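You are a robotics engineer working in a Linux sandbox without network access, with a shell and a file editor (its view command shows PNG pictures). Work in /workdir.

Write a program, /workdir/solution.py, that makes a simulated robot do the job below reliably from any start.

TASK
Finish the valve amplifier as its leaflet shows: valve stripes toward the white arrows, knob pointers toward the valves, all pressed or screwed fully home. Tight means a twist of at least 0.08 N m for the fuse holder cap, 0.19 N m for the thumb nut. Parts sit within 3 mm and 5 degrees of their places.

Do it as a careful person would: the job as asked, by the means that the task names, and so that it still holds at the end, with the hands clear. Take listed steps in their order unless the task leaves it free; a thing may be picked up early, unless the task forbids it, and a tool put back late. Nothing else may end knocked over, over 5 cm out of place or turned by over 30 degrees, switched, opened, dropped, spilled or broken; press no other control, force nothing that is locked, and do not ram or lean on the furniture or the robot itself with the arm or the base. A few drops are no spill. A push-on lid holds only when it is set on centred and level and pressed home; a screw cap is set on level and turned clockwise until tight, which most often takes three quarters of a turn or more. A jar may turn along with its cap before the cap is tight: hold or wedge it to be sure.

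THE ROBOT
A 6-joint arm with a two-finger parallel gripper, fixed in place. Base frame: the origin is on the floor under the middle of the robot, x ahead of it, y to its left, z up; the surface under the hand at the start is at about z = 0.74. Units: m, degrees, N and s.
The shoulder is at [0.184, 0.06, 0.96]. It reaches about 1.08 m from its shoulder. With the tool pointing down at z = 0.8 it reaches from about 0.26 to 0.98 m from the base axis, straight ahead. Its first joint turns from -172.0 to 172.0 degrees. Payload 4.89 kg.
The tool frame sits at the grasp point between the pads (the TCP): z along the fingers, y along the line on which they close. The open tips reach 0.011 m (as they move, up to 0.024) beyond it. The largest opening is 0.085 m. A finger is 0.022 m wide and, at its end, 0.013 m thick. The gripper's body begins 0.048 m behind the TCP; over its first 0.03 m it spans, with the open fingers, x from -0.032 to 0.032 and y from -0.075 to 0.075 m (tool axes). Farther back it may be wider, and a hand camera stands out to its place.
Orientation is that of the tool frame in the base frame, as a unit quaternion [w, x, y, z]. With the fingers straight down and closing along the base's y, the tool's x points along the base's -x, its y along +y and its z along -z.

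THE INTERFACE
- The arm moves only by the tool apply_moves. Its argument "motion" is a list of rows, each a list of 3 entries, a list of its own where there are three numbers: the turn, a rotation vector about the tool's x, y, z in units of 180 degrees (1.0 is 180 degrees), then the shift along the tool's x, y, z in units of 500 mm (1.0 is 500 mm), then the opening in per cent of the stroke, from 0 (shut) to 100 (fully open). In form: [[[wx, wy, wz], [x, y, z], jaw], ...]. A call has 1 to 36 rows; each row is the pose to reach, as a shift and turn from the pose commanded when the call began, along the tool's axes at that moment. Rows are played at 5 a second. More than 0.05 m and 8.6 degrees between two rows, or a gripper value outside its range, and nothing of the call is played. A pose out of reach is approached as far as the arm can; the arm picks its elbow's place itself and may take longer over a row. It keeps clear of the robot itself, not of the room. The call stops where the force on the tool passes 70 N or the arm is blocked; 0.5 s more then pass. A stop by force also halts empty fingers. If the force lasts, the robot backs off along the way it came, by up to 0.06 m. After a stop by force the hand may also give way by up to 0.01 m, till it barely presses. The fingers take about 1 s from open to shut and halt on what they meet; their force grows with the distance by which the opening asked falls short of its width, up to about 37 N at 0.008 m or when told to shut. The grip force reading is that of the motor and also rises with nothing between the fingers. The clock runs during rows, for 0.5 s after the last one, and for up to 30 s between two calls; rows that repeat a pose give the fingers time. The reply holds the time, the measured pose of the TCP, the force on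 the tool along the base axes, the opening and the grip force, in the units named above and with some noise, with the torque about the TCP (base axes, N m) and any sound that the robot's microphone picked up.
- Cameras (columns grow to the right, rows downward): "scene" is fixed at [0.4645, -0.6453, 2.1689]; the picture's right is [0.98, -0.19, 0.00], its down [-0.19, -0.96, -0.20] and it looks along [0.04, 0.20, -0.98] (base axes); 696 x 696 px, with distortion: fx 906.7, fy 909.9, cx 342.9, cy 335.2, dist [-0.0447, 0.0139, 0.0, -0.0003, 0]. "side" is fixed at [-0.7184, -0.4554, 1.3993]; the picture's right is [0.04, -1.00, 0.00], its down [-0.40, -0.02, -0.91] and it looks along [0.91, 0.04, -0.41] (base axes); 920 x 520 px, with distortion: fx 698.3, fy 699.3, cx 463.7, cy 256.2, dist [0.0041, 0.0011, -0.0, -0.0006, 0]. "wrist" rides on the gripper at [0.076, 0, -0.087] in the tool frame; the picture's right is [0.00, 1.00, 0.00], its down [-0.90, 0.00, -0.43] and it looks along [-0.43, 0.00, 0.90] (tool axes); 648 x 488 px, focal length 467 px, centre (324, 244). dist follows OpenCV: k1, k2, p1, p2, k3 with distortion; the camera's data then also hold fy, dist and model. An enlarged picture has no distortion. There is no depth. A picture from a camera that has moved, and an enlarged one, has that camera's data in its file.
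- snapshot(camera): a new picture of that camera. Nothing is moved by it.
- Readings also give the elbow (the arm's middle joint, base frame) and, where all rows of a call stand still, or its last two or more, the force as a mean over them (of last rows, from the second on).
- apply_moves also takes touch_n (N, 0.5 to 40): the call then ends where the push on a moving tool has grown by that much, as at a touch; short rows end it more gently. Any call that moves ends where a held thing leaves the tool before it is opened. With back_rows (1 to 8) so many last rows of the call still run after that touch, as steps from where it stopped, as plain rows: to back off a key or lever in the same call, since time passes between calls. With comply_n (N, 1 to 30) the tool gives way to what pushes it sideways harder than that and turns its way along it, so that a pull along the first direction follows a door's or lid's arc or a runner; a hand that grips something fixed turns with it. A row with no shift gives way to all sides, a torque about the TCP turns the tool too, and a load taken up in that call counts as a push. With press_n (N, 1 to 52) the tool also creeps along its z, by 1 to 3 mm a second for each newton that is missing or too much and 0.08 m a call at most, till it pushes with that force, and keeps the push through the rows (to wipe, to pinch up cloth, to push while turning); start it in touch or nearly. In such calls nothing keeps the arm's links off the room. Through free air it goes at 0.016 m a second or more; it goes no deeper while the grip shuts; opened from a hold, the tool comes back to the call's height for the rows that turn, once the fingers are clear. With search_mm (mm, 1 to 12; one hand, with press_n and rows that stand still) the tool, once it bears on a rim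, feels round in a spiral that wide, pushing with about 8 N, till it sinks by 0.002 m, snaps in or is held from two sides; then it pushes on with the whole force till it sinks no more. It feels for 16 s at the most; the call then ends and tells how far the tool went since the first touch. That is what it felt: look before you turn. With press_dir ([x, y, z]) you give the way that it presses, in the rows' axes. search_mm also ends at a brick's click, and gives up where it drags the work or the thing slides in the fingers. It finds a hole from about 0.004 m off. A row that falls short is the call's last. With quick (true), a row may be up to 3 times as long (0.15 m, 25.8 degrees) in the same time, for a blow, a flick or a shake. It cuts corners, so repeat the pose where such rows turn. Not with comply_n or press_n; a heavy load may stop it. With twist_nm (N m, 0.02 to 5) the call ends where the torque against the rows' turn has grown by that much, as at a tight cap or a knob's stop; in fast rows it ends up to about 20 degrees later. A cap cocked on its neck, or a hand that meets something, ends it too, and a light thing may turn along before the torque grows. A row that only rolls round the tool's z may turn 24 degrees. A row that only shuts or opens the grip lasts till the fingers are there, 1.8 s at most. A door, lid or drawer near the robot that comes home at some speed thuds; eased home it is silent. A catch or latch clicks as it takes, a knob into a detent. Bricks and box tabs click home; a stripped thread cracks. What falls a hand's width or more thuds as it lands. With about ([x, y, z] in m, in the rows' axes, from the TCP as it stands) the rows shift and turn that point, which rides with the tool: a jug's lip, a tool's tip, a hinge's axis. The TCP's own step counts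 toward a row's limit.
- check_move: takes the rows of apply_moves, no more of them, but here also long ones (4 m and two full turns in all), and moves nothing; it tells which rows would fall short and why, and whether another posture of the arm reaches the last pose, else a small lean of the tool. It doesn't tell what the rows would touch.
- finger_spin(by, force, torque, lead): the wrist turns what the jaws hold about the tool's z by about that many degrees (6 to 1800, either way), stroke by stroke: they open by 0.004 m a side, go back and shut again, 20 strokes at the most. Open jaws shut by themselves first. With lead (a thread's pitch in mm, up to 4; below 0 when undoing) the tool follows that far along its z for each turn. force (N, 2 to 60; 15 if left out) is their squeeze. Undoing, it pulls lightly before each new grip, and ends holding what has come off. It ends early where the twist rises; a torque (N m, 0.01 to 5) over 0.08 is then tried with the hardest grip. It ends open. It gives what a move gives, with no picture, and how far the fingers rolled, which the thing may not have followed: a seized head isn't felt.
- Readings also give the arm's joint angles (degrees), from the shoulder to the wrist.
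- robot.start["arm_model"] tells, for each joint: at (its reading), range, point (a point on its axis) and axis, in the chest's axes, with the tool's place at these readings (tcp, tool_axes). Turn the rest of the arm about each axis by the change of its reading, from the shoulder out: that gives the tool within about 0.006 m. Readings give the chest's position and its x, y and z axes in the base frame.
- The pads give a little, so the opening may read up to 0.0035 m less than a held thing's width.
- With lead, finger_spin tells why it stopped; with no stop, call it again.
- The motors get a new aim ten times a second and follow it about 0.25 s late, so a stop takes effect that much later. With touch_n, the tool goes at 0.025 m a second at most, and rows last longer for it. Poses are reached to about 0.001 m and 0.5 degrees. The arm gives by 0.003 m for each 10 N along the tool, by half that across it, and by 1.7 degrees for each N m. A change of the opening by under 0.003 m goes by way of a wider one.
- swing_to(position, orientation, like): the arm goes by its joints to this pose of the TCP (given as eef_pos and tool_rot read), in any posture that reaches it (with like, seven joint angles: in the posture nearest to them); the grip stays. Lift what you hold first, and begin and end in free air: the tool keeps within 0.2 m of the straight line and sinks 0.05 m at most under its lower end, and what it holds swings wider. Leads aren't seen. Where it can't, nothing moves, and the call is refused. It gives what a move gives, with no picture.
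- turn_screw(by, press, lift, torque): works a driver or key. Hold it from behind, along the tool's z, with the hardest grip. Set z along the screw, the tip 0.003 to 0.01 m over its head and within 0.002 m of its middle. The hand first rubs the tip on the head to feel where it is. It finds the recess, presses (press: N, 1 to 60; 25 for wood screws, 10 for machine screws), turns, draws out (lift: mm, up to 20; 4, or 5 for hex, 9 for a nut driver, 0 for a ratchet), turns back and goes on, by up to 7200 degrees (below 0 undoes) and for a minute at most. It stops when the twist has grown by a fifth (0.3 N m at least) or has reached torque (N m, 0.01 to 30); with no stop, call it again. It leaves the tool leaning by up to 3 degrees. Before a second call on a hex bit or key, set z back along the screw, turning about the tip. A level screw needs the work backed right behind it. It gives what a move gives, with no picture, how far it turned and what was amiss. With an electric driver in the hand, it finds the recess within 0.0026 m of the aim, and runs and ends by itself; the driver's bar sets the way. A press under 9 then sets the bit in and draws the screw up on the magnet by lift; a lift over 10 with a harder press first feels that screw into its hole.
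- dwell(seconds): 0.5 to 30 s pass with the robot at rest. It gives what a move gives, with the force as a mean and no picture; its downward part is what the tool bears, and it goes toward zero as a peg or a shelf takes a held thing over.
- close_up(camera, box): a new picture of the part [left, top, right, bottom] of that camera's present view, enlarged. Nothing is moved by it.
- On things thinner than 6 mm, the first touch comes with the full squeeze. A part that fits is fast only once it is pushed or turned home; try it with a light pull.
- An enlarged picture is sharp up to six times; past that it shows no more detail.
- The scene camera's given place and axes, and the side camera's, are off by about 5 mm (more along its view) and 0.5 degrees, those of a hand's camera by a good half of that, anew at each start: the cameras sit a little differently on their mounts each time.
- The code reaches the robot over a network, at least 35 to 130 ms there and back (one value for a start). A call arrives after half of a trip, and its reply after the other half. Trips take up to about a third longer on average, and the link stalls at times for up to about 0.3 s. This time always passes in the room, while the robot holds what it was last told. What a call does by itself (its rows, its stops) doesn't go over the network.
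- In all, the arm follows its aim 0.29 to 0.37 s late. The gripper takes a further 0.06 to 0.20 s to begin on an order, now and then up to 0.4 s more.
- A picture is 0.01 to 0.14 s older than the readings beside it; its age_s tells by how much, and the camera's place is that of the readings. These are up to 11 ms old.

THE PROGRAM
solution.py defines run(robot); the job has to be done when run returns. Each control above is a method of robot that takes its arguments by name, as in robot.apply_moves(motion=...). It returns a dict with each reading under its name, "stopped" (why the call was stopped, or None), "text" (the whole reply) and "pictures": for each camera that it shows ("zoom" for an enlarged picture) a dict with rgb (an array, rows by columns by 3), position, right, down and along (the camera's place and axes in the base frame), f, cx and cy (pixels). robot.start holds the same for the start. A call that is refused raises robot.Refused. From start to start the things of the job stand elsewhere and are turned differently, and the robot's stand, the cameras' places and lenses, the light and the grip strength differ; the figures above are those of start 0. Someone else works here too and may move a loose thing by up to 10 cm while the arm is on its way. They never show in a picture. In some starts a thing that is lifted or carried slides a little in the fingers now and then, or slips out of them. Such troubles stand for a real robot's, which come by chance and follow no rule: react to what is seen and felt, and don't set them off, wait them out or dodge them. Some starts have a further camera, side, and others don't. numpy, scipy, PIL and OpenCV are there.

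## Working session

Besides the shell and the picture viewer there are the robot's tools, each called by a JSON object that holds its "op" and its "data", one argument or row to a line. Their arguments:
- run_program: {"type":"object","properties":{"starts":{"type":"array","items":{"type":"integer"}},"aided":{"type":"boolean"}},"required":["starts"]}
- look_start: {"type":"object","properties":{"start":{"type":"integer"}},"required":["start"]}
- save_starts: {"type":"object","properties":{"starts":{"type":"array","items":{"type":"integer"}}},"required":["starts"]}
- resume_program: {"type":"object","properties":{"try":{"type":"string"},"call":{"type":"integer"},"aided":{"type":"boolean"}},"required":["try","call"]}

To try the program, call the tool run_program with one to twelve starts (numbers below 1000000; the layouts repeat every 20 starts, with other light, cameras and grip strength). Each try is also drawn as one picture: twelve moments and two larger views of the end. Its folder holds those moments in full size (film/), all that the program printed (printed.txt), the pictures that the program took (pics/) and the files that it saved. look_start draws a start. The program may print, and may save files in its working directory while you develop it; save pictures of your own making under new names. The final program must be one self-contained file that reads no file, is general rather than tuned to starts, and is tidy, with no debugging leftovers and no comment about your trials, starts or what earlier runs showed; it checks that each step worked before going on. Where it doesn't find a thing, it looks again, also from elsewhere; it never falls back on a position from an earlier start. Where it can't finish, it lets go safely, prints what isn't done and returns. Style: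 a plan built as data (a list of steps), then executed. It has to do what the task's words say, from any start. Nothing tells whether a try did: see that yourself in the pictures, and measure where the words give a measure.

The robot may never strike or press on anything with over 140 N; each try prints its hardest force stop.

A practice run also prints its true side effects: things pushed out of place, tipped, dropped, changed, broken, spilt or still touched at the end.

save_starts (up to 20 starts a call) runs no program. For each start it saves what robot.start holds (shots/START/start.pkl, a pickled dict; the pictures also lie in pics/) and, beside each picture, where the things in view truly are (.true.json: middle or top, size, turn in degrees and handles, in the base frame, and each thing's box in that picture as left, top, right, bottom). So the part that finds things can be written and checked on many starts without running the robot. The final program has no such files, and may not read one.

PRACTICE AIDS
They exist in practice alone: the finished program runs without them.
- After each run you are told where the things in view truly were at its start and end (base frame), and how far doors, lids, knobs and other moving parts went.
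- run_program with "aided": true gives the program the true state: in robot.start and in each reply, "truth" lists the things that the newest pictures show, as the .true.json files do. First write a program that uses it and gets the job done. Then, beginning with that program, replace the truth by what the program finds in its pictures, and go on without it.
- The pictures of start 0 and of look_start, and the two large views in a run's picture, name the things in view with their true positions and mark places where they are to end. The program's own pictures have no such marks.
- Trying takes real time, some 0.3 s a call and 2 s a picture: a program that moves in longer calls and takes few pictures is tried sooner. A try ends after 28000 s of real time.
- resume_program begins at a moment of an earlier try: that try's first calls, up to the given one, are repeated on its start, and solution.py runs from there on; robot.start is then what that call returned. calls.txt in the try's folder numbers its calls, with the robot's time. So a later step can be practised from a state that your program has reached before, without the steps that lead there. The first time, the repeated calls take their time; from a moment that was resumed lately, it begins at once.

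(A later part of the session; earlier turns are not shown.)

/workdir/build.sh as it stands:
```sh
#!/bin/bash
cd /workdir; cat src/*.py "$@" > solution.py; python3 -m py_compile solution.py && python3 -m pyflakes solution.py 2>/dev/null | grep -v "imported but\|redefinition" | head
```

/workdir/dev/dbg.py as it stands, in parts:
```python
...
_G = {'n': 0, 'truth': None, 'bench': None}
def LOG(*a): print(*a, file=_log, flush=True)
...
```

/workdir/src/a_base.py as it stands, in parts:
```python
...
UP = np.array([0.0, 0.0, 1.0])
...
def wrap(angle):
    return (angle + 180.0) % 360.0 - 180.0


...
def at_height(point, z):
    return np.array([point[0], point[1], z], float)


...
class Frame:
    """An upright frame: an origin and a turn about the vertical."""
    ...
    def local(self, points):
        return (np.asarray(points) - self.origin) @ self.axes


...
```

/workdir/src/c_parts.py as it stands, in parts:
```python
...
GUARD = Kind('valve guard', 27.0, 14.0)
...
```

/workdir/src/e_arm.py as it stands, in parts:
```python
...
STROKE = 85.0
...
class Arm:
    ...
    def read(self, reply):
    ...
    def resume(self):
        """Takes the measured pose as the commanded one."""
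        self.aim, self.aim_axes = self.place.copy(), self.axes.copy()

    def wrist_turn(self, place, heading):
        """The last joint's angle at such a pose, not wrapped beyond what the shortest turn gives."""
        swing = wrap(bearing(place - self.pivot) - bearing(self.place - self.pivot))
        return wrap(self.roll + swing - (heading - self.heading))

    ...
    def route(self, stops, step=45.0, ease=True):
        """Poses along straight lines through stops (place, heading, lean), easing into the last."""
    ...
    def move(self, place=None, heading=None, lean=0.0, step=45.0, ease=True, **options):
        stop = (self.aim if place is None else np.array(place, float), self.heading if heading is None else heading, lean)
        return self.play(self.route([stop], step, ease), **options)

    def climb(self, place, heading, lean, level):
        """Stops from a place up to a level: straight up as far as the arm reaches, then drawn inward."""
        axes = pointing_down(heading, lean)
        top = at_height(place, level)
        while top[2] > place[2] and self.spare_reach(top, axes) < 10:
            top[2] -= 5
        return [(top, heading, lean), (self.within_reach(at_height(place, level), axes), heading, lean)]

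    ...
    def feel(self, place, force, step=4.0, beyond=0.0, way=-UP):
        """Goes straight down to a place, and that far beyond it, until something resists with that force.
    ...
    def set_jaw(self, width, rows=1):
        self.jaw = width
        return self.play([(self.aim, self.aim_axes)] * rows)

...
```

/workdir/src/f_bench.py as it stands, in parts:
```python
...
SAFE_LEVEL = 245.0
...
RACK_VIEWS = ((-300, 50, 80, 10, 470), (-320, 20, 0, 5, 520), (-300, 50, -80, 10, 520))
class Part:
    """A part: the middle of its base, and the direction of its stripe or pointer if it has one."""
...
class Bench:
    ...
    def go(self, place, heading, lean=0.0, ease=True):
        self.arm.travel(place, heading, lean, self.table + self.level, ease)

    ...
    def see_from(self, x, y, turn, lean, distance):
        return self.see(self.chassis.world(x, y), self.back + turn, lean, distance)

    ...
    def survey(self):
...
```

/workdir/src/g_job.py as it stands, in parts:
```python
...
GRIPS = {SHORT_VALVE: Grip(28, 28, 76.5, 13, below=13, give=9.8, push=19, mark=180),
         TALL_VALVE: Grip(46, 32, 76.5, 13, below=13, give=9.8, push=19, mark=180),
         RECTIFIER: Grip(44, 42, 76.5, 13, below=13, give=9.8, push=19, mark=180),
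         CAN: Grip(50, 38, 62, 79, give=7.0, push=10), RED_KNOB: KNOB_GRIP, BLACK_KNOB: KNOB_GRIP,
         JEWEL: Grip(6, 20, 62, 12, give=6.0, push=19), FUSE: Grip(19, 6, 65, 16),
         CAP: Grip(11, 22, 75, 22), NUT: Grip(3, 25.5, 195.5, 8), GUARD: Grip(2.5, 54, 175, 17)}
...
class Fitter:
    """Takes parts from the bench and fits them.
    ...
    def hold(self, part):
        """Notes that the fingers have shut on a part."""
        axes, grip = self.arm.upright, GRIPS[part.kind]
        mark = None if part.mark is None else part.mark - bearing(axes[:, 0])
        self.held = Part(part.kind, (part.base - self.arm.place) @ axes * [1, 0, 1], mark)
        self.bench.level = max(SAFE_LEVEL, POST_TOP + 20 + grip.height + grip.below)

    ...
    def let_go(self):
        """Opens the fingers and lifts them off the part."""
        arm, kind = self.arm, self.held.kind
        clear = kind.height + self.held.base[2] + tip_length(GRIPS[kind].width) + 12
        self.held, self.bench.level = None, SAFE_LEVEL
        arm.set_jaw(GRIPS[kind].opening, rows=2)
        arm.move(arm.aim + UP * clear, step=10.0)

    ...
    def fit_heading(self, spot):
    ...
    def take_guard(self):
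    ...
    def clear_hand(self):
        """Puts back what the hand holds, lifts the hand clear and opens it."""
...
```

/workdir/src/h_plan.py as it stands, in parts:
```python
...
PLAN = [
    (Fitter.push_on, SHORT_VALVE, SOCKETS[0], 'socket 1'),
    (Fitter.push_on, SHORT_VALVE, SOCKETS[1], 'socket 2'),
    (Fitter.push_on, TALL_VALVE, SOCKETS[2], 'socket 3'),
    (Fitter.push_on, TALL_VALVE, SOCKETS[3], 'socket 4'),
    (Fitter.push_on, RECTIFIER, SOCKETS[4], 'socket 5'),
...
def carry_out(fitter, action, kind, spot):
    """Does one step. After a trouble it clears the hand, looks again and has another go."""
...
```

View /tmp/a.png

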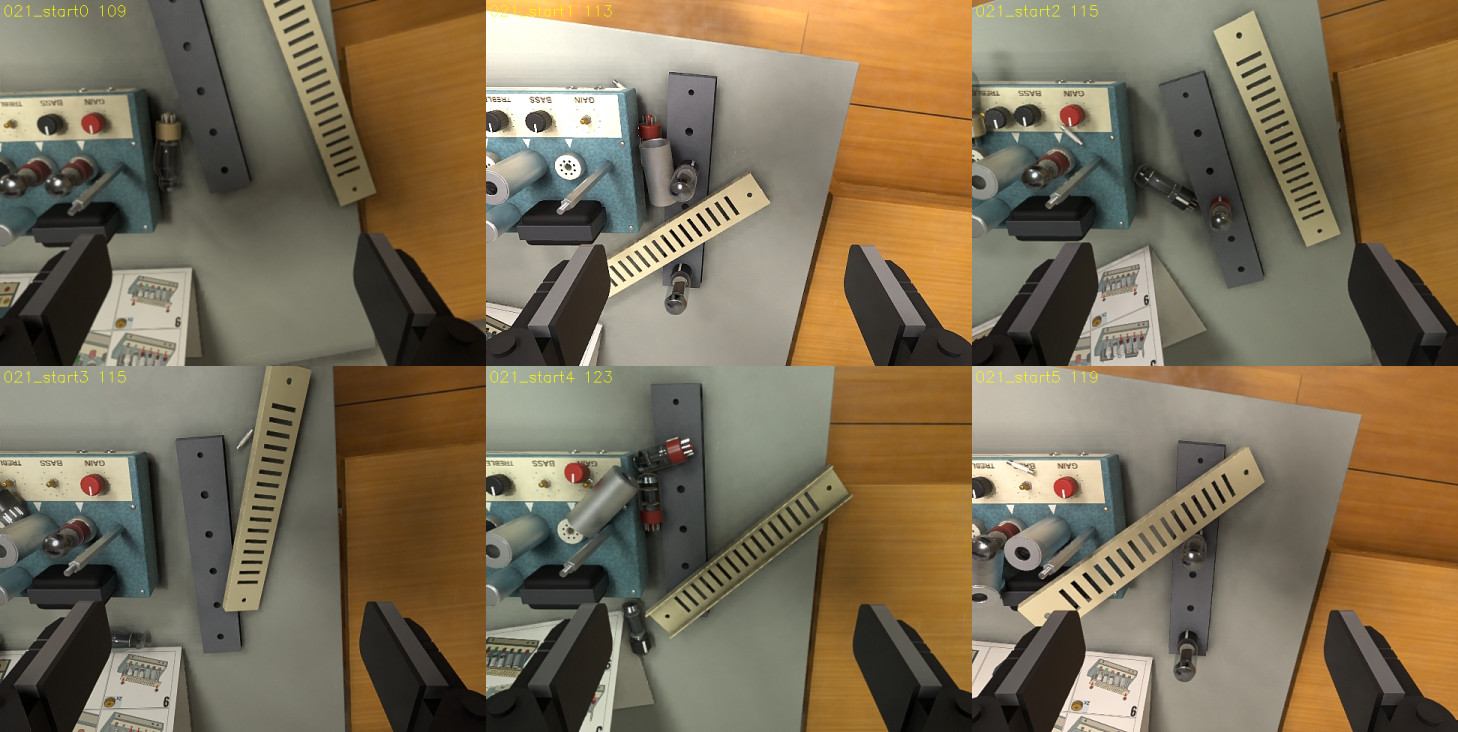

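View /tmp/b.png

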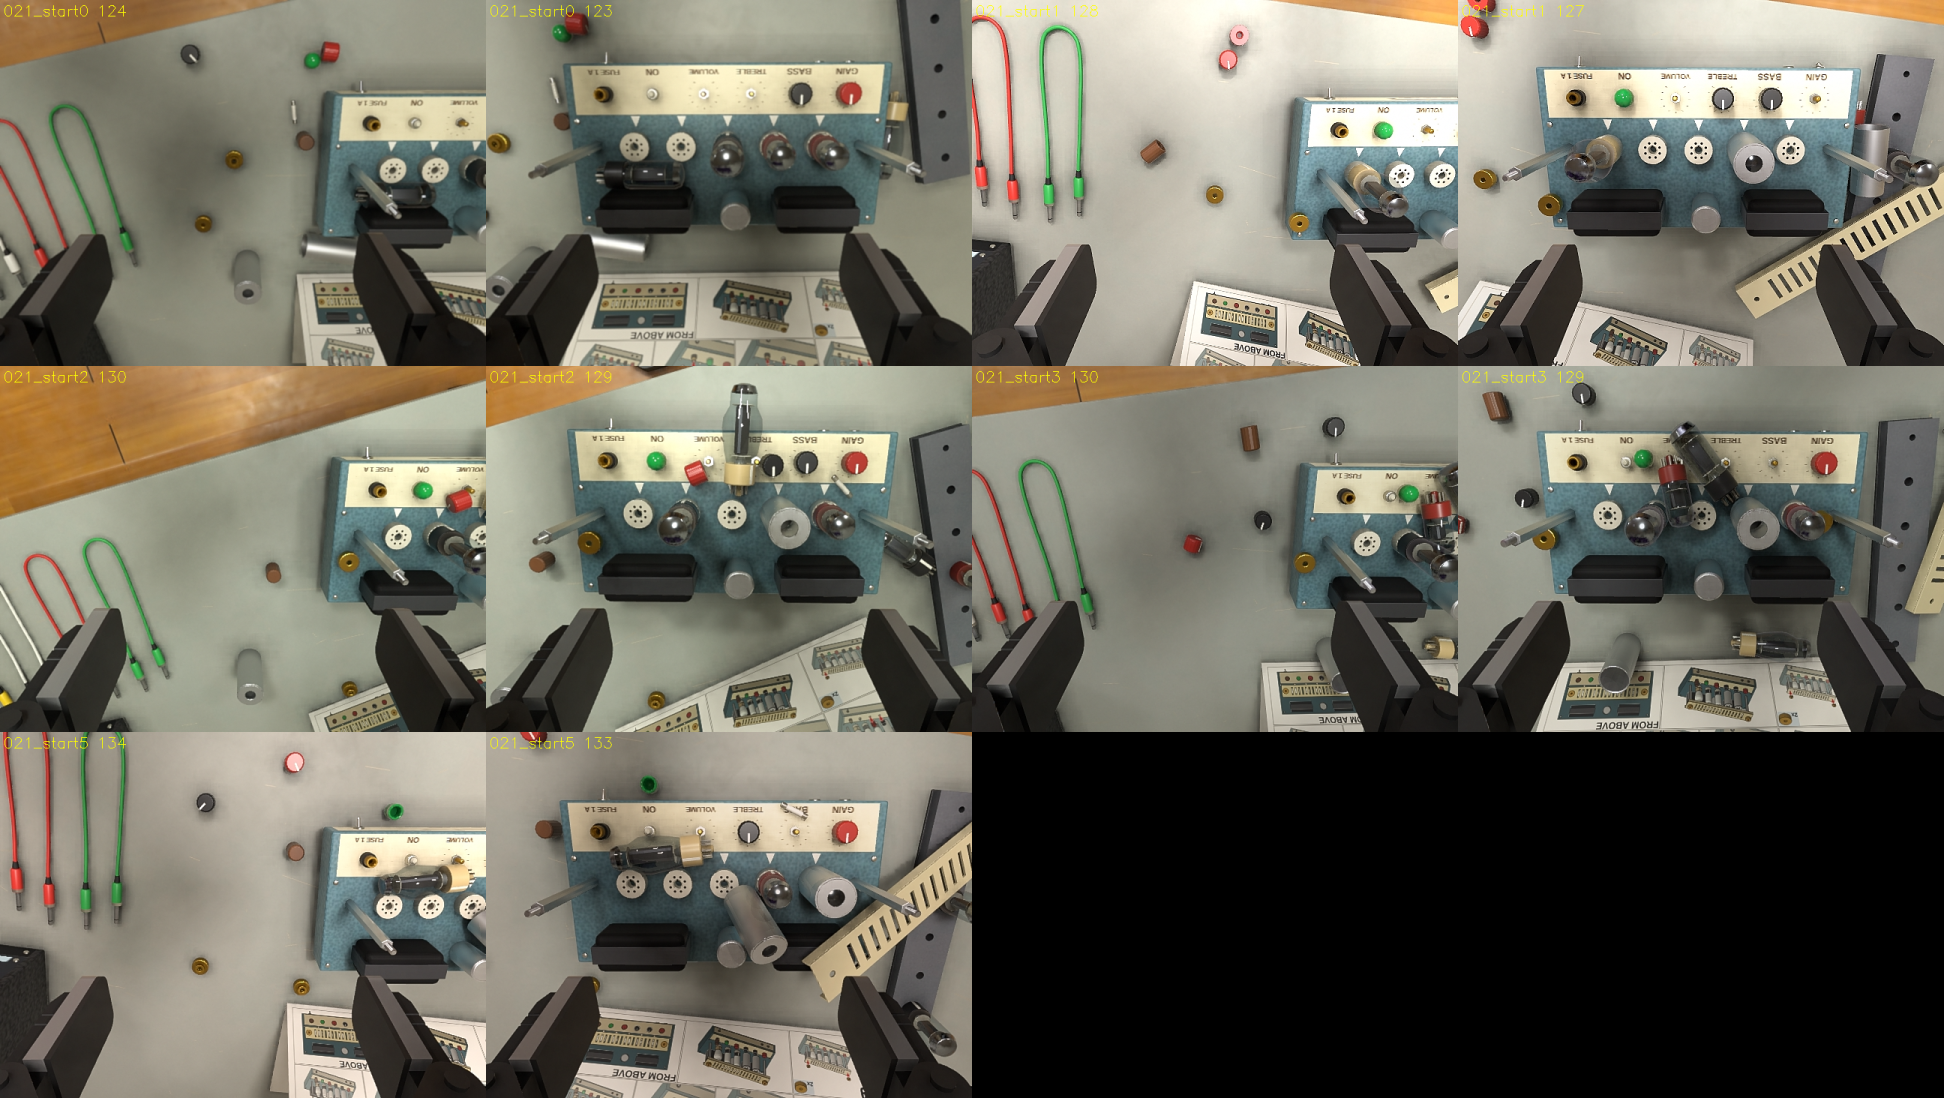

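```bash
cd /workdir && cat > dev/x_gdrop.py <<'EOF'

def FORCE(kind): return False
def let_fall(f, kind, spot, share):
    arm, bench = f.arm, f.bench
    seat, heading = f.seat(kind, spot), f.fit_heading(spot)
    level = bench.table + bench.level
    stops = arm.climb(arm.aim, arm.heading, 0.0, level) + [(at_height(seat, level), heading, 0.0)]
    poses = arm.route(stops, ease=False)
    k = int(share * len(poses))
    poses = poses + poses[-1:] * 3
    rows = [[list(Rotation.from_matrix(arm.aim_axes.T @ axes).as_rotvec() / np.pi), list(arm.aim_axes.T @ (place - arm.aim) / 500.0),
             0.0 if j < k else min(100.0, 100 * (GRIPS[kind].width + 10) / STROKE)] for j, (place, axes) in enumerate(poses[:k + 4])]
    arm.read(arm.robot.apply_moves(motion=rows)); arm.resume(); arm.jaw = STROKE
    f.held, bench.level = None, SAFE_LEVEL
    arm.heard = ''
    arm.read(arm.robot.dwell(seconds=2.0))
    LOG('DROP', kind.name, 'at', bench.chassis.local(poses[k][0]), k, len(poses) - 3)
    return bench.chassis.local(poses[k][0]).round()
def run(robot):
    rng = np.random.default_rng(int(1e4 * abs(robot.start['eef_pos'][0] + robot.start['eef_pos'][1])) + 1)
    f = Fitter(robot); arm, bench = f.arm, f.bench; bench.survey()
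    for action, kind, spot, _ in PLAN[:14]: carry_out(f, action, kind, spot)
    f.take_guard(); home = f.source
    for n in range(8):
        at = let_fall(f, GUARD, (0, 0), 0.3 + 0.7 * rng.random() if n > 2 else 0.25 + 0.4 * rng.random())
        f.clear_hand()
        t = None
        for v in RACK_VIEWS + ((0, 60, 0, 10, 480), (-200, -40, 0, 20, 560), (-200, 120, 0, 20, 560)):
            bench.see_from(*v)
            t = ([t for t in _G['truth'] if 'guard' in t['name']] + [t])[0]
        if t is None: print(at, 'gone'); return
        c = 1000 * np.array(t['centre'])
        print(at, '->', bench.chassis.local(c).round(), 'tilt', t['tilt'], 'yaw', round(wrap(t['yaw'] - bench.chassis.yaw)))
        if t['tilt'] > 45 or c[2] < 700 or bench.chassis.local(c)[0] > -190: return
        h = min((t['yaw'], t['yaw'] + 180), key=lambda h: abs(arm.wrist_turn(c, h)))
        arm.jaw = STROKE
        tcp = c + UP * (GRIPS[GUARD].height - 8)
        try:
            bench.go(tcp + UP * 60, h); left = arm.feel(tcp, 6.0); arm.set_jaw(0.0, rows=3)
            print('   left %.1f width %.1f' % (left, arm.width))
            f.hold(Part(GUARD, arm.place - UP * GRIPS[GUARD].height, h))
            arm.move(arm.aim + UP * 60, step=8.0)
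            bench.go(home[0] + UP * 110, home[1]); arm.feel(home[0] + UP * GRIPS[GUARD].height, 6.0); f.let_go()
            bench.guard = Frame(*home); f.take_guard()
        except Trouble as e:
            print('failed', e); return
EOF
./build.sh dev/dbg.py dev/x_gdrop.py
```

```text
(no output)
```

{"op": "run_program", "data": {
  "starts": [7,8,10,11,13,14],
  "aided": true
}}

```text
start 7: the program crashed; ended at 514 s after 266 calls; force stops 0; side effects: none; picture: runs/022_start7/film.png
truly, at the start (base frame, m): amplifier chassis middle [0.5, -0.395, 0.841], turned -147.0 degrees; fuse middle [0.582, -0.114, 0.76], turned -137.0 degrees; valve guard middle [0.798, -0.153, 0.747], turned -53.0 degrees; short preamp valve middle [0.618, -0.152, 0.785], turned -122.0 degrees; valve shield can middle [0.312, -0.645, 0.782], turned -138.0 degrees; short preamp valve middle [0.695, -0.233, 0.785], turned -157.0 degrees; valve shield can middle [0.378, -0.68, 0.782], turned -128.0 degrees; tall power valve middle [0.657, -0.193, 0.796], turned -162.0 degrees; tall power valve middle [0.772, -0.315, 0.796], turned -127.0 degrees; bulbous rectifier valve middle [0.734, -0.274, 0.802], turned -107.0 degrees; pointer knob middle [0.22, -0.462, 0.749], turned -93.0 degrees; pointer knob middle [0.179, -0.54, 0.749], turned -161.0 degrees; pointer knob middle [0.282, -0.523, 0.749], turned -147.0 degrees; pointer knob middle [0.245, -0.579, 0.749], turned -106.0 degrees; lamp jewel middle [0.335, -0.564, 0.75], turned -140.0 degrees; fuse holder cap middle [0.271, -0.616, 0.755], turned -140.0 degrees
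truly, at the end (base frame, m): amplifier chassis middle [0.5, -0.395, 0.841], turned -147.0 degrees; valve guard middle [0.798, -0.153, 0.747], turned -53.0 degrees; short preamp valve middle [0.584, -0.334, 0.842], turned -148.0 degrees; valve shield can middle [0.584, -0.334, 0.844], turned -43.0 degrees; short preamp valve middle [0.541, -0.362, 0.842], turned -148.0 degrees; valve shield can middle [0.379, -0.682, 0.782], turned -131.0 degrees; tall power valve middle [0.497, -0.391, 0.853], turned -147.0 degrees; tall power valve middle [0.454, -0.42, 0.853], turned -146.0 degrees; bulbous rectifier valve middle [0.41, -0.448, 0.859], turned -147.0 degrees; pointer knob middle [0.22, -0.462, 0.749], turned -93.0 degrees; pointer knob middle [0.179, -0.54, 0.749], turned -161.0 degrees; pointer knob middle [0.282, -0.523, 0.749], turned -147.0 degrees; pointer knob middle [0.245, -0.579, 0.749], turned -106.0 degrees; lamp jewel middle [0.335, -0.564, 0.75], turned -140.0 degrees; fuse holder cap middle [0.271, -0.616, 0.755], turned -140.0 degrees; thumb nut middle [0.368, -0.616, 0.747], turned -137.0 degrees
shield can: the part slipped out of the fingers
shield can: no shield can was found
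shield can: no shield can was found
shield can: no shield can was found
shield can: no shield can was found
shield can: no shield can was found
shield can: no shield can was found
Traceback (most recent call last):
  File "solution.py", line 1718, in run
    for action, kind, spot, _ in PLAN[:14]: carry_out(f, action, kind, spot)
                                            ~~~~~~~~~^^^^^^^^^^^^^^^^^^^^^^^
  File "solution.py", line 1631, in carry_out
    raise Trouble('the %s could not be fitted' % kind.name)
<run_path>.Trouble: the shield can could not be fitted

start 8: the program ran to its end; ended at 1310 s after 674 calls; force stops 0; side effects: amp guard is still touched; amp guard was dropped, not set down; picture: runs/022_start8/film.png
truly, at the start (base frame, m): amplifier chassis middle [0.463, -0.331, 0.841], turned -141.0 degrees; fuse middle [0.618, -0.128, 0.76], turned -136.0 degrees; valve guard middle [0.767, -0.101, 0.747], turned -51.0 degrees; short preamp valve middle [0.654, -0.166, 0.785], turned -121.0 degrees; valve shield can middle [0.392, -0.643, 0.782], turned -127.0 degrees; short preamp valve middle [0.731, -0.247, 0.785], turned -156.0 degrees; valve shield can middle [0.333, -0.692, 0.782], turned -162.0 degrees; tall power valve middle [0.693, -0.207, 0.796], turned -161.0 degrees; tall power valve middle [0.808, -0.328, 0.796], turned -126.0 degrees; bulbous rectifier valve middle [0.77, -0.288, 0.802], turned -106.0 degrees; pointer knob middle [0.252, -0.465, 0.749], turned -107.0 degrees; pointer knob middle [0.202, -0.612, 0.749], turned -174.0 degrees; pointer knob middle [0.35, -0.59, 0.749], turned -125.0 degrees; pointer knob middle [0.175, -0.538, 0.749], turned -75.0 degrees; lamp jewel middle [0.299, -0.479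, 0.75], turned -140.0 degrees; fuse holder cap middle [0.28, -0.666, 0.755], turned -115.0 degrees
truly, at the end (base frame, m): amplifier chassis middle [0.463, -0.331, 0.841], turned -141.0 degrees; valve guard middle [0.706, -0.129, 0.757], turned -34.0 degrees; short preamp valve middle [0.541, -0.261, 0.842], turned -141.0 degrees; valve shield can middle [0.5, -0.294, 0.844], turned 179.0 degrees; short preamp valve middle [0.5, -0.294, 0.842], turned -140.0 degrees; valve shield can middle [0.541, -0.261, 0.844], turned -37.0 degrees; tall power valve middle [0.46, -0.327, 0.853], turned -141.0 degrees; tall power valve middle [0.42, -0.36, 0.853], turned -140.0 degrees; bulbous rectifier valve middle [0.38, -0.393, 0.859], turned -141.0 degrees; pointer knob middle [0.404, -0.299, 0.815], turned -141.0 degrees; pointer knob middle [0.484, -0.234, 0.815], turned -140.0 degrees; pointer knob middle [0.444, -0.267, 0.815], turned -141.0 degrees; pointer knob middle [0.525, -0.201, 0.815], turned -141.0 degrees; lamp jewel middle [0.361, -0.335, 0.812], turned 155.0 degrees; fuse holder cap middle [0.32, -0.368, 0.827], turned 112.0 degrees; thumb nut middle [0.458, -0.592, 0.747], turned -172.0 degrees
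[-286.   14.  246.] -> [-340.  -13.    7.] tilt 0 yaw 91
   left 1.8 width 54.4
[-191.   10.  246.] -> [-270.    4.   27.] tilt 0 yaw 108
   left 2.6 width 54.0
[-349.   17.  246.] -> [-361.   15.    7.] tilt 0 yaw 94
   left 0.6 width 53.9
[-285.   15.  246.] -> [-298.    6.   17.] tilt 23 yaw 107
   left -0.4 width 35.8
failed the part slipped out of the fingers

start 10: the program ran to its end; ended at 1177 s after 652 calls; force stops 0; side effects: none; picture: runs/022_start10/film.png
truly, at the start (base frame, m): amplifier chassis middle [0.476, -0.328, 0.841], turned -138.0 degrees; fuse middle [0.569, -0.076, 0.76], turned -134.0 degrees; valve guard middle [0.762, -0.097, 0.747], turned -40.0 degrees; short preamp valve middle [0.606, -0.113, 0.785], turned -119.0 degrees; valve shield can middle [0.415, -0.631, 0.782], turned -151.0 degrees; short preamp valve middle [0.687, -0.191, 0.785], turned -154.0 degrees; valve shield can middle [0.281, -0.694, 0.782], turned -157.0 degrees; tall power valve middle [0.646, -0.152, 0.796], turned -159.0 degrees; tall power valve middle [0.767, -0.269, 0.796], turned -124.0 degrees; bulbous rectifier valve middle [0.727, -0.23, 0.802], turned -104.0 degrees; pointer knob middle [0.282, -0.443, 0.749], turned -133.0 degrees; pointer knob middle [0.217, -0.492, 0.749], turned 164.0 degrees; pointer knob middle [0.399, -0.554, 0.749], turned -140.0 degrees; pointer knob middle [0.302, -0.503, 0.749], turned -73.0 degrees; lamp jewel middle [0.465, -0.562, 0.75], turned -134.0 degrees; fuse holder cap middle [0.367, -0.602, 0.755], turned -169.0 degrees
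truly, at the end (base frame, m): amplifier chassis middle [0.476, -0.328, 0.841], turned -138.0 degrees; fuse middle [0.335, -0.373, 0.821], turned -98.0 degrees; valve guard middle [0.732, -0.129, 0.757], turned -54.0 degrees; short preamp valve middle [0.55, -0.254, 0.841], turned -138.0 degrees; valve shield can middle [0.511, -0.289, 0.844], turned 150.0 degrees; short preamp valve middle [0.511, -0.289, 0.842], turned -138.0 degrees; valve shield can middle [0.55, -0.254, 0.844], turned -66.0 degrees; tall power valve middle [0.473, -0.324, 0.852], turned -138.0 degrees; tall power valve middle [0.434, -0.359, 0.853], turned -136.0 degrees; bulbous rectifier valve middle [0.396, -0.394, 0.859], turned -136.0 degrees; pointer knob middle [0.415, -0.299, 0.815], turned -138.0 degrees; pointer knob middle [0.492, -0.229, 0.815], turned -137.0 degrees; pointer knob middle [0.454, -0.264, 0.815], turned -139.0 degrees; pointer knob middle [0.531, -0.194, 0.815], turned -137.0 degrees; lamp jewel middle [0.374, -0.337, 0.812], turned -124.0 degrees; fuse holder cap middle [0.335, -0.373, 0.827], turned 63.0 degrees
[-197.   14.  246.] -> [-227.  -12.   70.] tilt 24 yaw 40
   left 0.4 width 56.0
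[-282.   21.  246.] -> [-302.   27.   17.] tilt 23 yaw 83
   left -0.8 width 37.2
failed the part slipped out of the fingers

start 11: the program crashed; ended at 1248 s after 655 calls; force stops 0; side effects: none; picture: runs/022_start11/film.png
truly, at the start (base frame, m): amplifier chassis middle [0.513, -0.4, 0.841], turned -140.0 degrees; fuse middle [0.619, -0.133, 0.76], turned -135.0 degrees; valve guard middle [0.814, -0.169, 0.747], turned -45.0 degrees; short preamp valve middle [0.656, -0.17, 0.785], turned -120.0 degrees; valve shield can middle [0.413, -0.637, 0.782], turned -149.0 degrees; short preamp valve middle [0.735, -0.249, 0.785], turned -155.0 degrees; valve shield can middle [0.294, -0.712, 0.782], turned -146.0 degrees; tall power valve middle [0.695, -0.209, 0.796], turned -160.0 degrees; tall power valve middle [0.813, -0.329, 0.796], turned -125.0 degrees; bulbous rectifier valve middle [0.774, -0.289, 0.802], turned -105.0 degrees; pointer knob middle [0.234, -0.475, 0.749], turned -151.0 degrees; pointer knob middle [0.173, -0.598, 0.749], turned -146.0 degrees; pointer knob middle [0.294, -0.383, 0.749], turned -96.0 degrees; pointer knob middle [0.164, -0.495, 0.749], turned -116.0 degrees; lamp jewel middle [0.324, -0.558, 0.75], turned -130.0 degrees; fuse holder cap middle [0.309, -0.642, 0.755], turned -116.0 degrees
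truly, at the end (base frame, m): amplifier chassis middle [0.513, -0.4, 0.841], turned -140.0 degrees; fuse middle [0.37, -0.439, 0.821], turned -99.0 degrees; valve guard middle [0.813, -0.171, 0.747], turned -45.0 degrees; short preamp valve middle [0.589, -0.329, 0.841], turned -141.0 degrees; valve shield can middle [0.549, -0.362, 0.844], turned 166.0 degrees; short preamp valve middle [0.549, -0.362, 0.841], turned -140.0 degrees; valve shield can middle [0.589, -0.329, 0.844], turned -56.0 degrees; tall power valve middle [0.51, -0.396, 0.853], turned -140.0 degrees; tall power valve middle [0.47, -0.429, 0.853], turned -139.0 degrees; bulbous rectifier valve middle [0.43, -0.463, 0.859], turned -141.0 degrees; pointer knob middle [0.453, -0.369, 0.815], turned -140.0 degrees; pointer knob middle [0.533, -0.302, 0.815], turned -140.0 degrees; pointer knob middle [0.493, -0.335, 0.815], turned -140.0 degrees; pointer knob middle [0.572, -0.268, 0.815], turned -140.0 degrees; lamp jewel middle [0.41, -0.405, 0.812], turned -45.0 degrees; fuse holder cap middle [0.37, -0.439, 0.827], turned 118.0 degrees
short valve: the short valve did not sit right
rectifier valve: the rectifier valve did not sit right
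Traceback (most recent call last):
  File "solution.py", line 1725, in run
    bench.see_from(*v)
    ~~~~~~~~~~~~~~^^^^
  File "solution.py", line 957, in see_from
    return self.see(self.chassis.world(x, y), self.back + turn, lean, distance)
           ~~~~~~~~^^^^^^^^^^^^^^^^^^^^^^^^^^^^^^^^^^^^^^^^^^^^^^^^^^^^^^^^^^^^
  File "solution.py", line 953, in see
    self.face(target, heading, lean, distance)
    ~~~~~~~~~^^^^^^^^^^^^^^^^^^^^^^^^^^^^^^^^^
  File "solution.py", line 950, in face
    self.go(place, heading + roll - np.clip(roll, -WRIST_LIMIT, WRIST_LIMIT), lean, ease=False)
    ~~~~~~~^^^^^^^^^^^^^^^^^^^^^^^^^^^^^^^^^^^^^^^^^^^^^^^^^^^^^^^^^^^^^^^^^^^^^^^^^^^^^^^^^^^^
  File "solution.py", line 942, in go
    self.arm.travel(place, heading, lean, self.table + self.level, ease)
    ~~~~~~~~~~~~~~~^^^^^^^^^^^^^^^^^^^^^^^^^^^^^^^^^^^^^^^^^^^^^^^^^^^^^
  File "solution.py", line 815, in travel
    raise Trouble('the arm was stopped on its way: ' + self.stopped)
<run_path>.Trouble: the arm was stopped on its way: out of reach, approached as far as the arm can: row 3 (row 3: joint 3 at its end (1 is at the shoulder); short by 0.026 m and 0.0 degrees)

start 13: the program crashed; ended at 1136 s after 589 calls; force stops 0; side effects: none; picture: runs/022_start13/film.png
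truly, at the start (base frame, m): amplifier chassis middle [0.483, -0.37, 0.841], turned -158.0 degrees; fuse middle [0.577, -0.102, 0.76], turned -135.0 degrees; valve guard middle [0.767, -0.145, 0.747], turned -47.0 degrees; short preamp valve middle [0.614, -0.139, 0.785], turned -120.0 degrees; valve shield can middle [0.447, -0.696, 0.782], turned -141.0 degrees; short preamp valve middle [0.694, -0.217, 0.785], turned -155.0 degrees; valve shield can middle [0.405, -0.656, 0.782], turned -132.0 degrees; tall power valve middle [0.654, -0.178, 0.796], turned -160.0 degrees; tall power valve middle [0.774, -0.296, 0.796], turned -125.0 degrees; bulbous rectifier valve middle [0.734, -0.257, 0.802], turned -105.0 degrees; pointer knob middle [0.209, -0.464, 0.749], turned -133.0 degrees; pointer knob middle [0.141, -0.537, 0.749], turned -140.0 degrees; pointer knob middle [0.285, -0.518, 0.749], turned -119.0 degrees; pointer knob middle [0.201, -0.557, 0.749], turned -75.0 degrees; lamp jewel middle [0.329, -0.575, 0.75], turned -164.0 degrees; fuse holder cap middle [0.297, -0.687, 0.755], turned -135.0 degrees
truly, at the end (base frame, m): amplifier chassis middle [0.483, -0.37, 0.841], turned -158.0 degrees; fuse middle [0.335, -0.363, 0.821], turned -104.0 degrees; valve guard middle [0.747, -0.157, 0.747], turned -46.0 degrees; short preamp valve middle [0.578, -0.327, 0.841], turned -158.0 degrees; valve shield can middle [0.529, -0.346, 0.844], turned 165.0 degrees; short preamp valve middle [0.529, -0.346, 0.841], turned -158.0 degrees; valve shield can middle [0.578, -0.327, 0.844], turned -43.0 degrees; tall power valve middle [0.481, -0.365, 0.852], turned -159.0 degrees; tall power valve middle [0.433, -0.385, 0.853], turned -158.0 degrees; bulbous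 rectifier valve middle [0.385, -0.404, 0.859], turned -157.0 degrees; pointer knob middle [0.581, -0.264, 0.815], turned -158.0 degrees; pointer knob middle [0.532, -0.283, 0.815], turned -158.0 degrees; pointer knob middle [0.484, -0.303, 0.815], turned -159.0 degrees; pointer knob middle [0.436, -0.322, 0.815], turned -158.0 degrees; lamp jewel middle [0.384, -0.343, 0.812], turned -139.0 degrees; fuse holder cap middle [0.335, -0.362, 0.827], turned -84.0 degrees
black knob: the black knob is not where it was seen
Traceback (most recent call last):
  File "solution.py", line 1725, in run
    bench.see_from(*v)
    ~~~~~~~~~~~~~~^^^^
  File "solution.py", line 957, in see_from
    return self.see(self.chassis.world(x, y), self.back + turn, lean, distance)
           ~~~~~~~~^^^^^^^^^^^^^^^^^^^^^^^^^^^^^^^^^^^^^^^^^^^^^^^^^^^^^^^^^^^^
  File "solution.py", line 953, in see
    self.face(target, heading, lean, distance)
    ~~~~~~~~~^^^^^^^^^^^^^^^^^^^^^^^^^^^^^^^^^
  File "solution.py", line 950, in face
    self.go(place, heading + roll - np.clip(roll, -WRIST_LIMIT, WRIST_LIMIT), lean, ease=False)
    ~~~~~~~^^^^^^^^^^^^^^^^^^^^^^^^^^^^^^^^^^^^^^^^^^^^^^^^^^^^^^^^^^^^^^^^^^^^^^^^^^^^^^^^^^^^
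  File "solution.py", line 942, in go
    self.arm.travel(place, heading, lean, self.table + self.level, ease)
    ~~~~~~~~~~~~~~~^^^^^^^^^^^^^^^^^^^^^^^^^^^^^^^^^^^^^^^^^^^^^^^^^^^^^
  File "solution.py", line 815, in travel
    raise Trouble('the arm was stopped on its way: ' + self.stopped)
<run_path>.Trouble: the arm was stopped on its way: out of reach, approached as far as the arm can: row 3 (row 3: joint 3 at its end (1 is at the shoulder); short by 0.028 m and 0.0 degrees)

start 14: the program crashed; ended at 1021 s after 566 calls; force stops 0; side effects: none; picture: runs/022_start14/film.png
truly, at the start (base frame, m): amplifier chassis middle [0.512, -0.365, 0.841], turned -134.0 degrees; fuse middle [0.562, -0.088, 0.76], turned -133.0 degrees; valve guard middle [0.802, -0.166, 0.747], turned -54.0 degrees; short preamp valve middle [0.6, -0.123, 0.785], turned -118.0 degrees; valve shield can middle [0.504, -0.59, 0.782], turned -122.0 degrees; short preamp valve middle [0.682, -0.199, 0.785], turned -153.0 degrees; valve shield can middle [0.484, -0.69, 0.782], turned -117.0 degrees; tall power valve middle [0.641, -0.161, 0.796], turned -158.0 degrees; tall power valve middle [0.764, -0.275, 0.796], turned -123.0 degrees; bulbous rectifier valve middle [0.723, -0.237, 0.802], turned -103.0 degrees; pointer knob middle [0.27, -0.459, 0.749], turned -120.0 degrees; pointer knob middle [0.199, -0.474, 0.749], turned -176.0 degrees; pointer knob middle [0.234, -0.505, 0.749], turned -135.0 degrees; pointer knob middle [0.297, -0.645, 0.749], turned -72.0 degrees; lamp jewel middle [0.434, -0.627, 0.75], turned -164.0 degrees; fuse holder cap middle [0.33, -0.703, 0.755], turned -114.0 degrees
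truly, at the end (base frame, m): amplifier chassis middle [0.512, -0.365, 0.841], turned -134.0 degrees; fuse middle [0.373, -0.418, 0.821], turned -97.0 degrees; valve guard middle [0.785, -0.18, 0.747], turned -50.0 degrees; short preamp valve middle [0.581, -0.286, 0.841], turned -134.0 degrees; valve shield can middle [0.545, -0.324, 0.844], turned -176.0 degrees; short preamp valve middle [0.545, -0.324, 0.842], turned -134.0 degrees; valve shield can middle [0.581, -0.286, 0.845], turned -27.0 degrees; tall power valve middle [0.509, -0.361, 0.853], turned -134.0 degrees; tall power valve middle [0.472, -0.398, 0.853], turned -133.0 degrees; bulbous rectifier valve middle [0.436, -0.436, 0.859], turned -135.0 degrees; pointer knob middle [0.45, -0.34, 0.815], turned -135.0 degrees; pointer knob middle [0.522, -0.265, 0.815], turned -134.0 degrees; pointer knob middle [0.486, -0.303, 0.815], turned -135.0 degrees; pointer knob middle [0.558, -0.228, 0.815], turned -134.0 degrees; lamp jewel middle [0.411, -0.38, 0.812], turned -139.0 degrees; fuse holder cap middle [0.374, -0.418, 0.827], turned 117.0 degrees
shield can: the shield can is not where it was seen
red knob: the red knob is not where it was seen
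Traceback (most recent call last):
  File "solution.py", line 1725, in run
    bench.see_from(*v)
    ~~~~~~~~~~~~~~^^^^
  File "solution.py", line 957, in see_from
    return self.see(self.chassis.world(x, y), self.back + turn, lean, distance)
           ~~~~~~~~^^^^^^^^^^^^^^^^^^^^^^^^^^^^^^^^^^^^^^^^^^^^^^^^^^^^^^^^^^^^
  File "solution.py", line 953, in see
    self.face(target, heading, lean, distance)
    ~~~~~~~~~^^^^^^^^^^^^^^^^^^^^^^^^^^^^^^^^^
  File "solution.py", line 950, in face
    self.go(place, heading + roll - np.clip(roll, -WRIST_LIMIT, WRIST_LIMIT), lean, ease=False)
    ~~~~~~~^^^^^^^^^^^^^^^^^^^^^^^^^^^^^^^^^^^^^^^^^^^^^^^^^^^^^^^^^^^^^^^^^^^^^^^^^^^^^^^^^^^^
  File "solution.py", line 942, in go
    self.arm.travel(place, heading, lean, self.table + self.level, ease)
    ~~~~~~~~~~~~~~~^^^^^^^^^^^^^^^^^^^^^^^^^^^^^^^^^^^^^^^^^^^^^^^^^^^^^
  File "solution.py", line 815, in travel
    raise Trouble('the arm was stopped on its way: ' + self.stopped)
<run_path>.Trouble: the arm was stopped on its way: out of reach, approached as far as the arm can: row 3 (row 3: joint 3 at its end (1 is at the shoulder); short by 0.016 m and 0.0 degrees)
```

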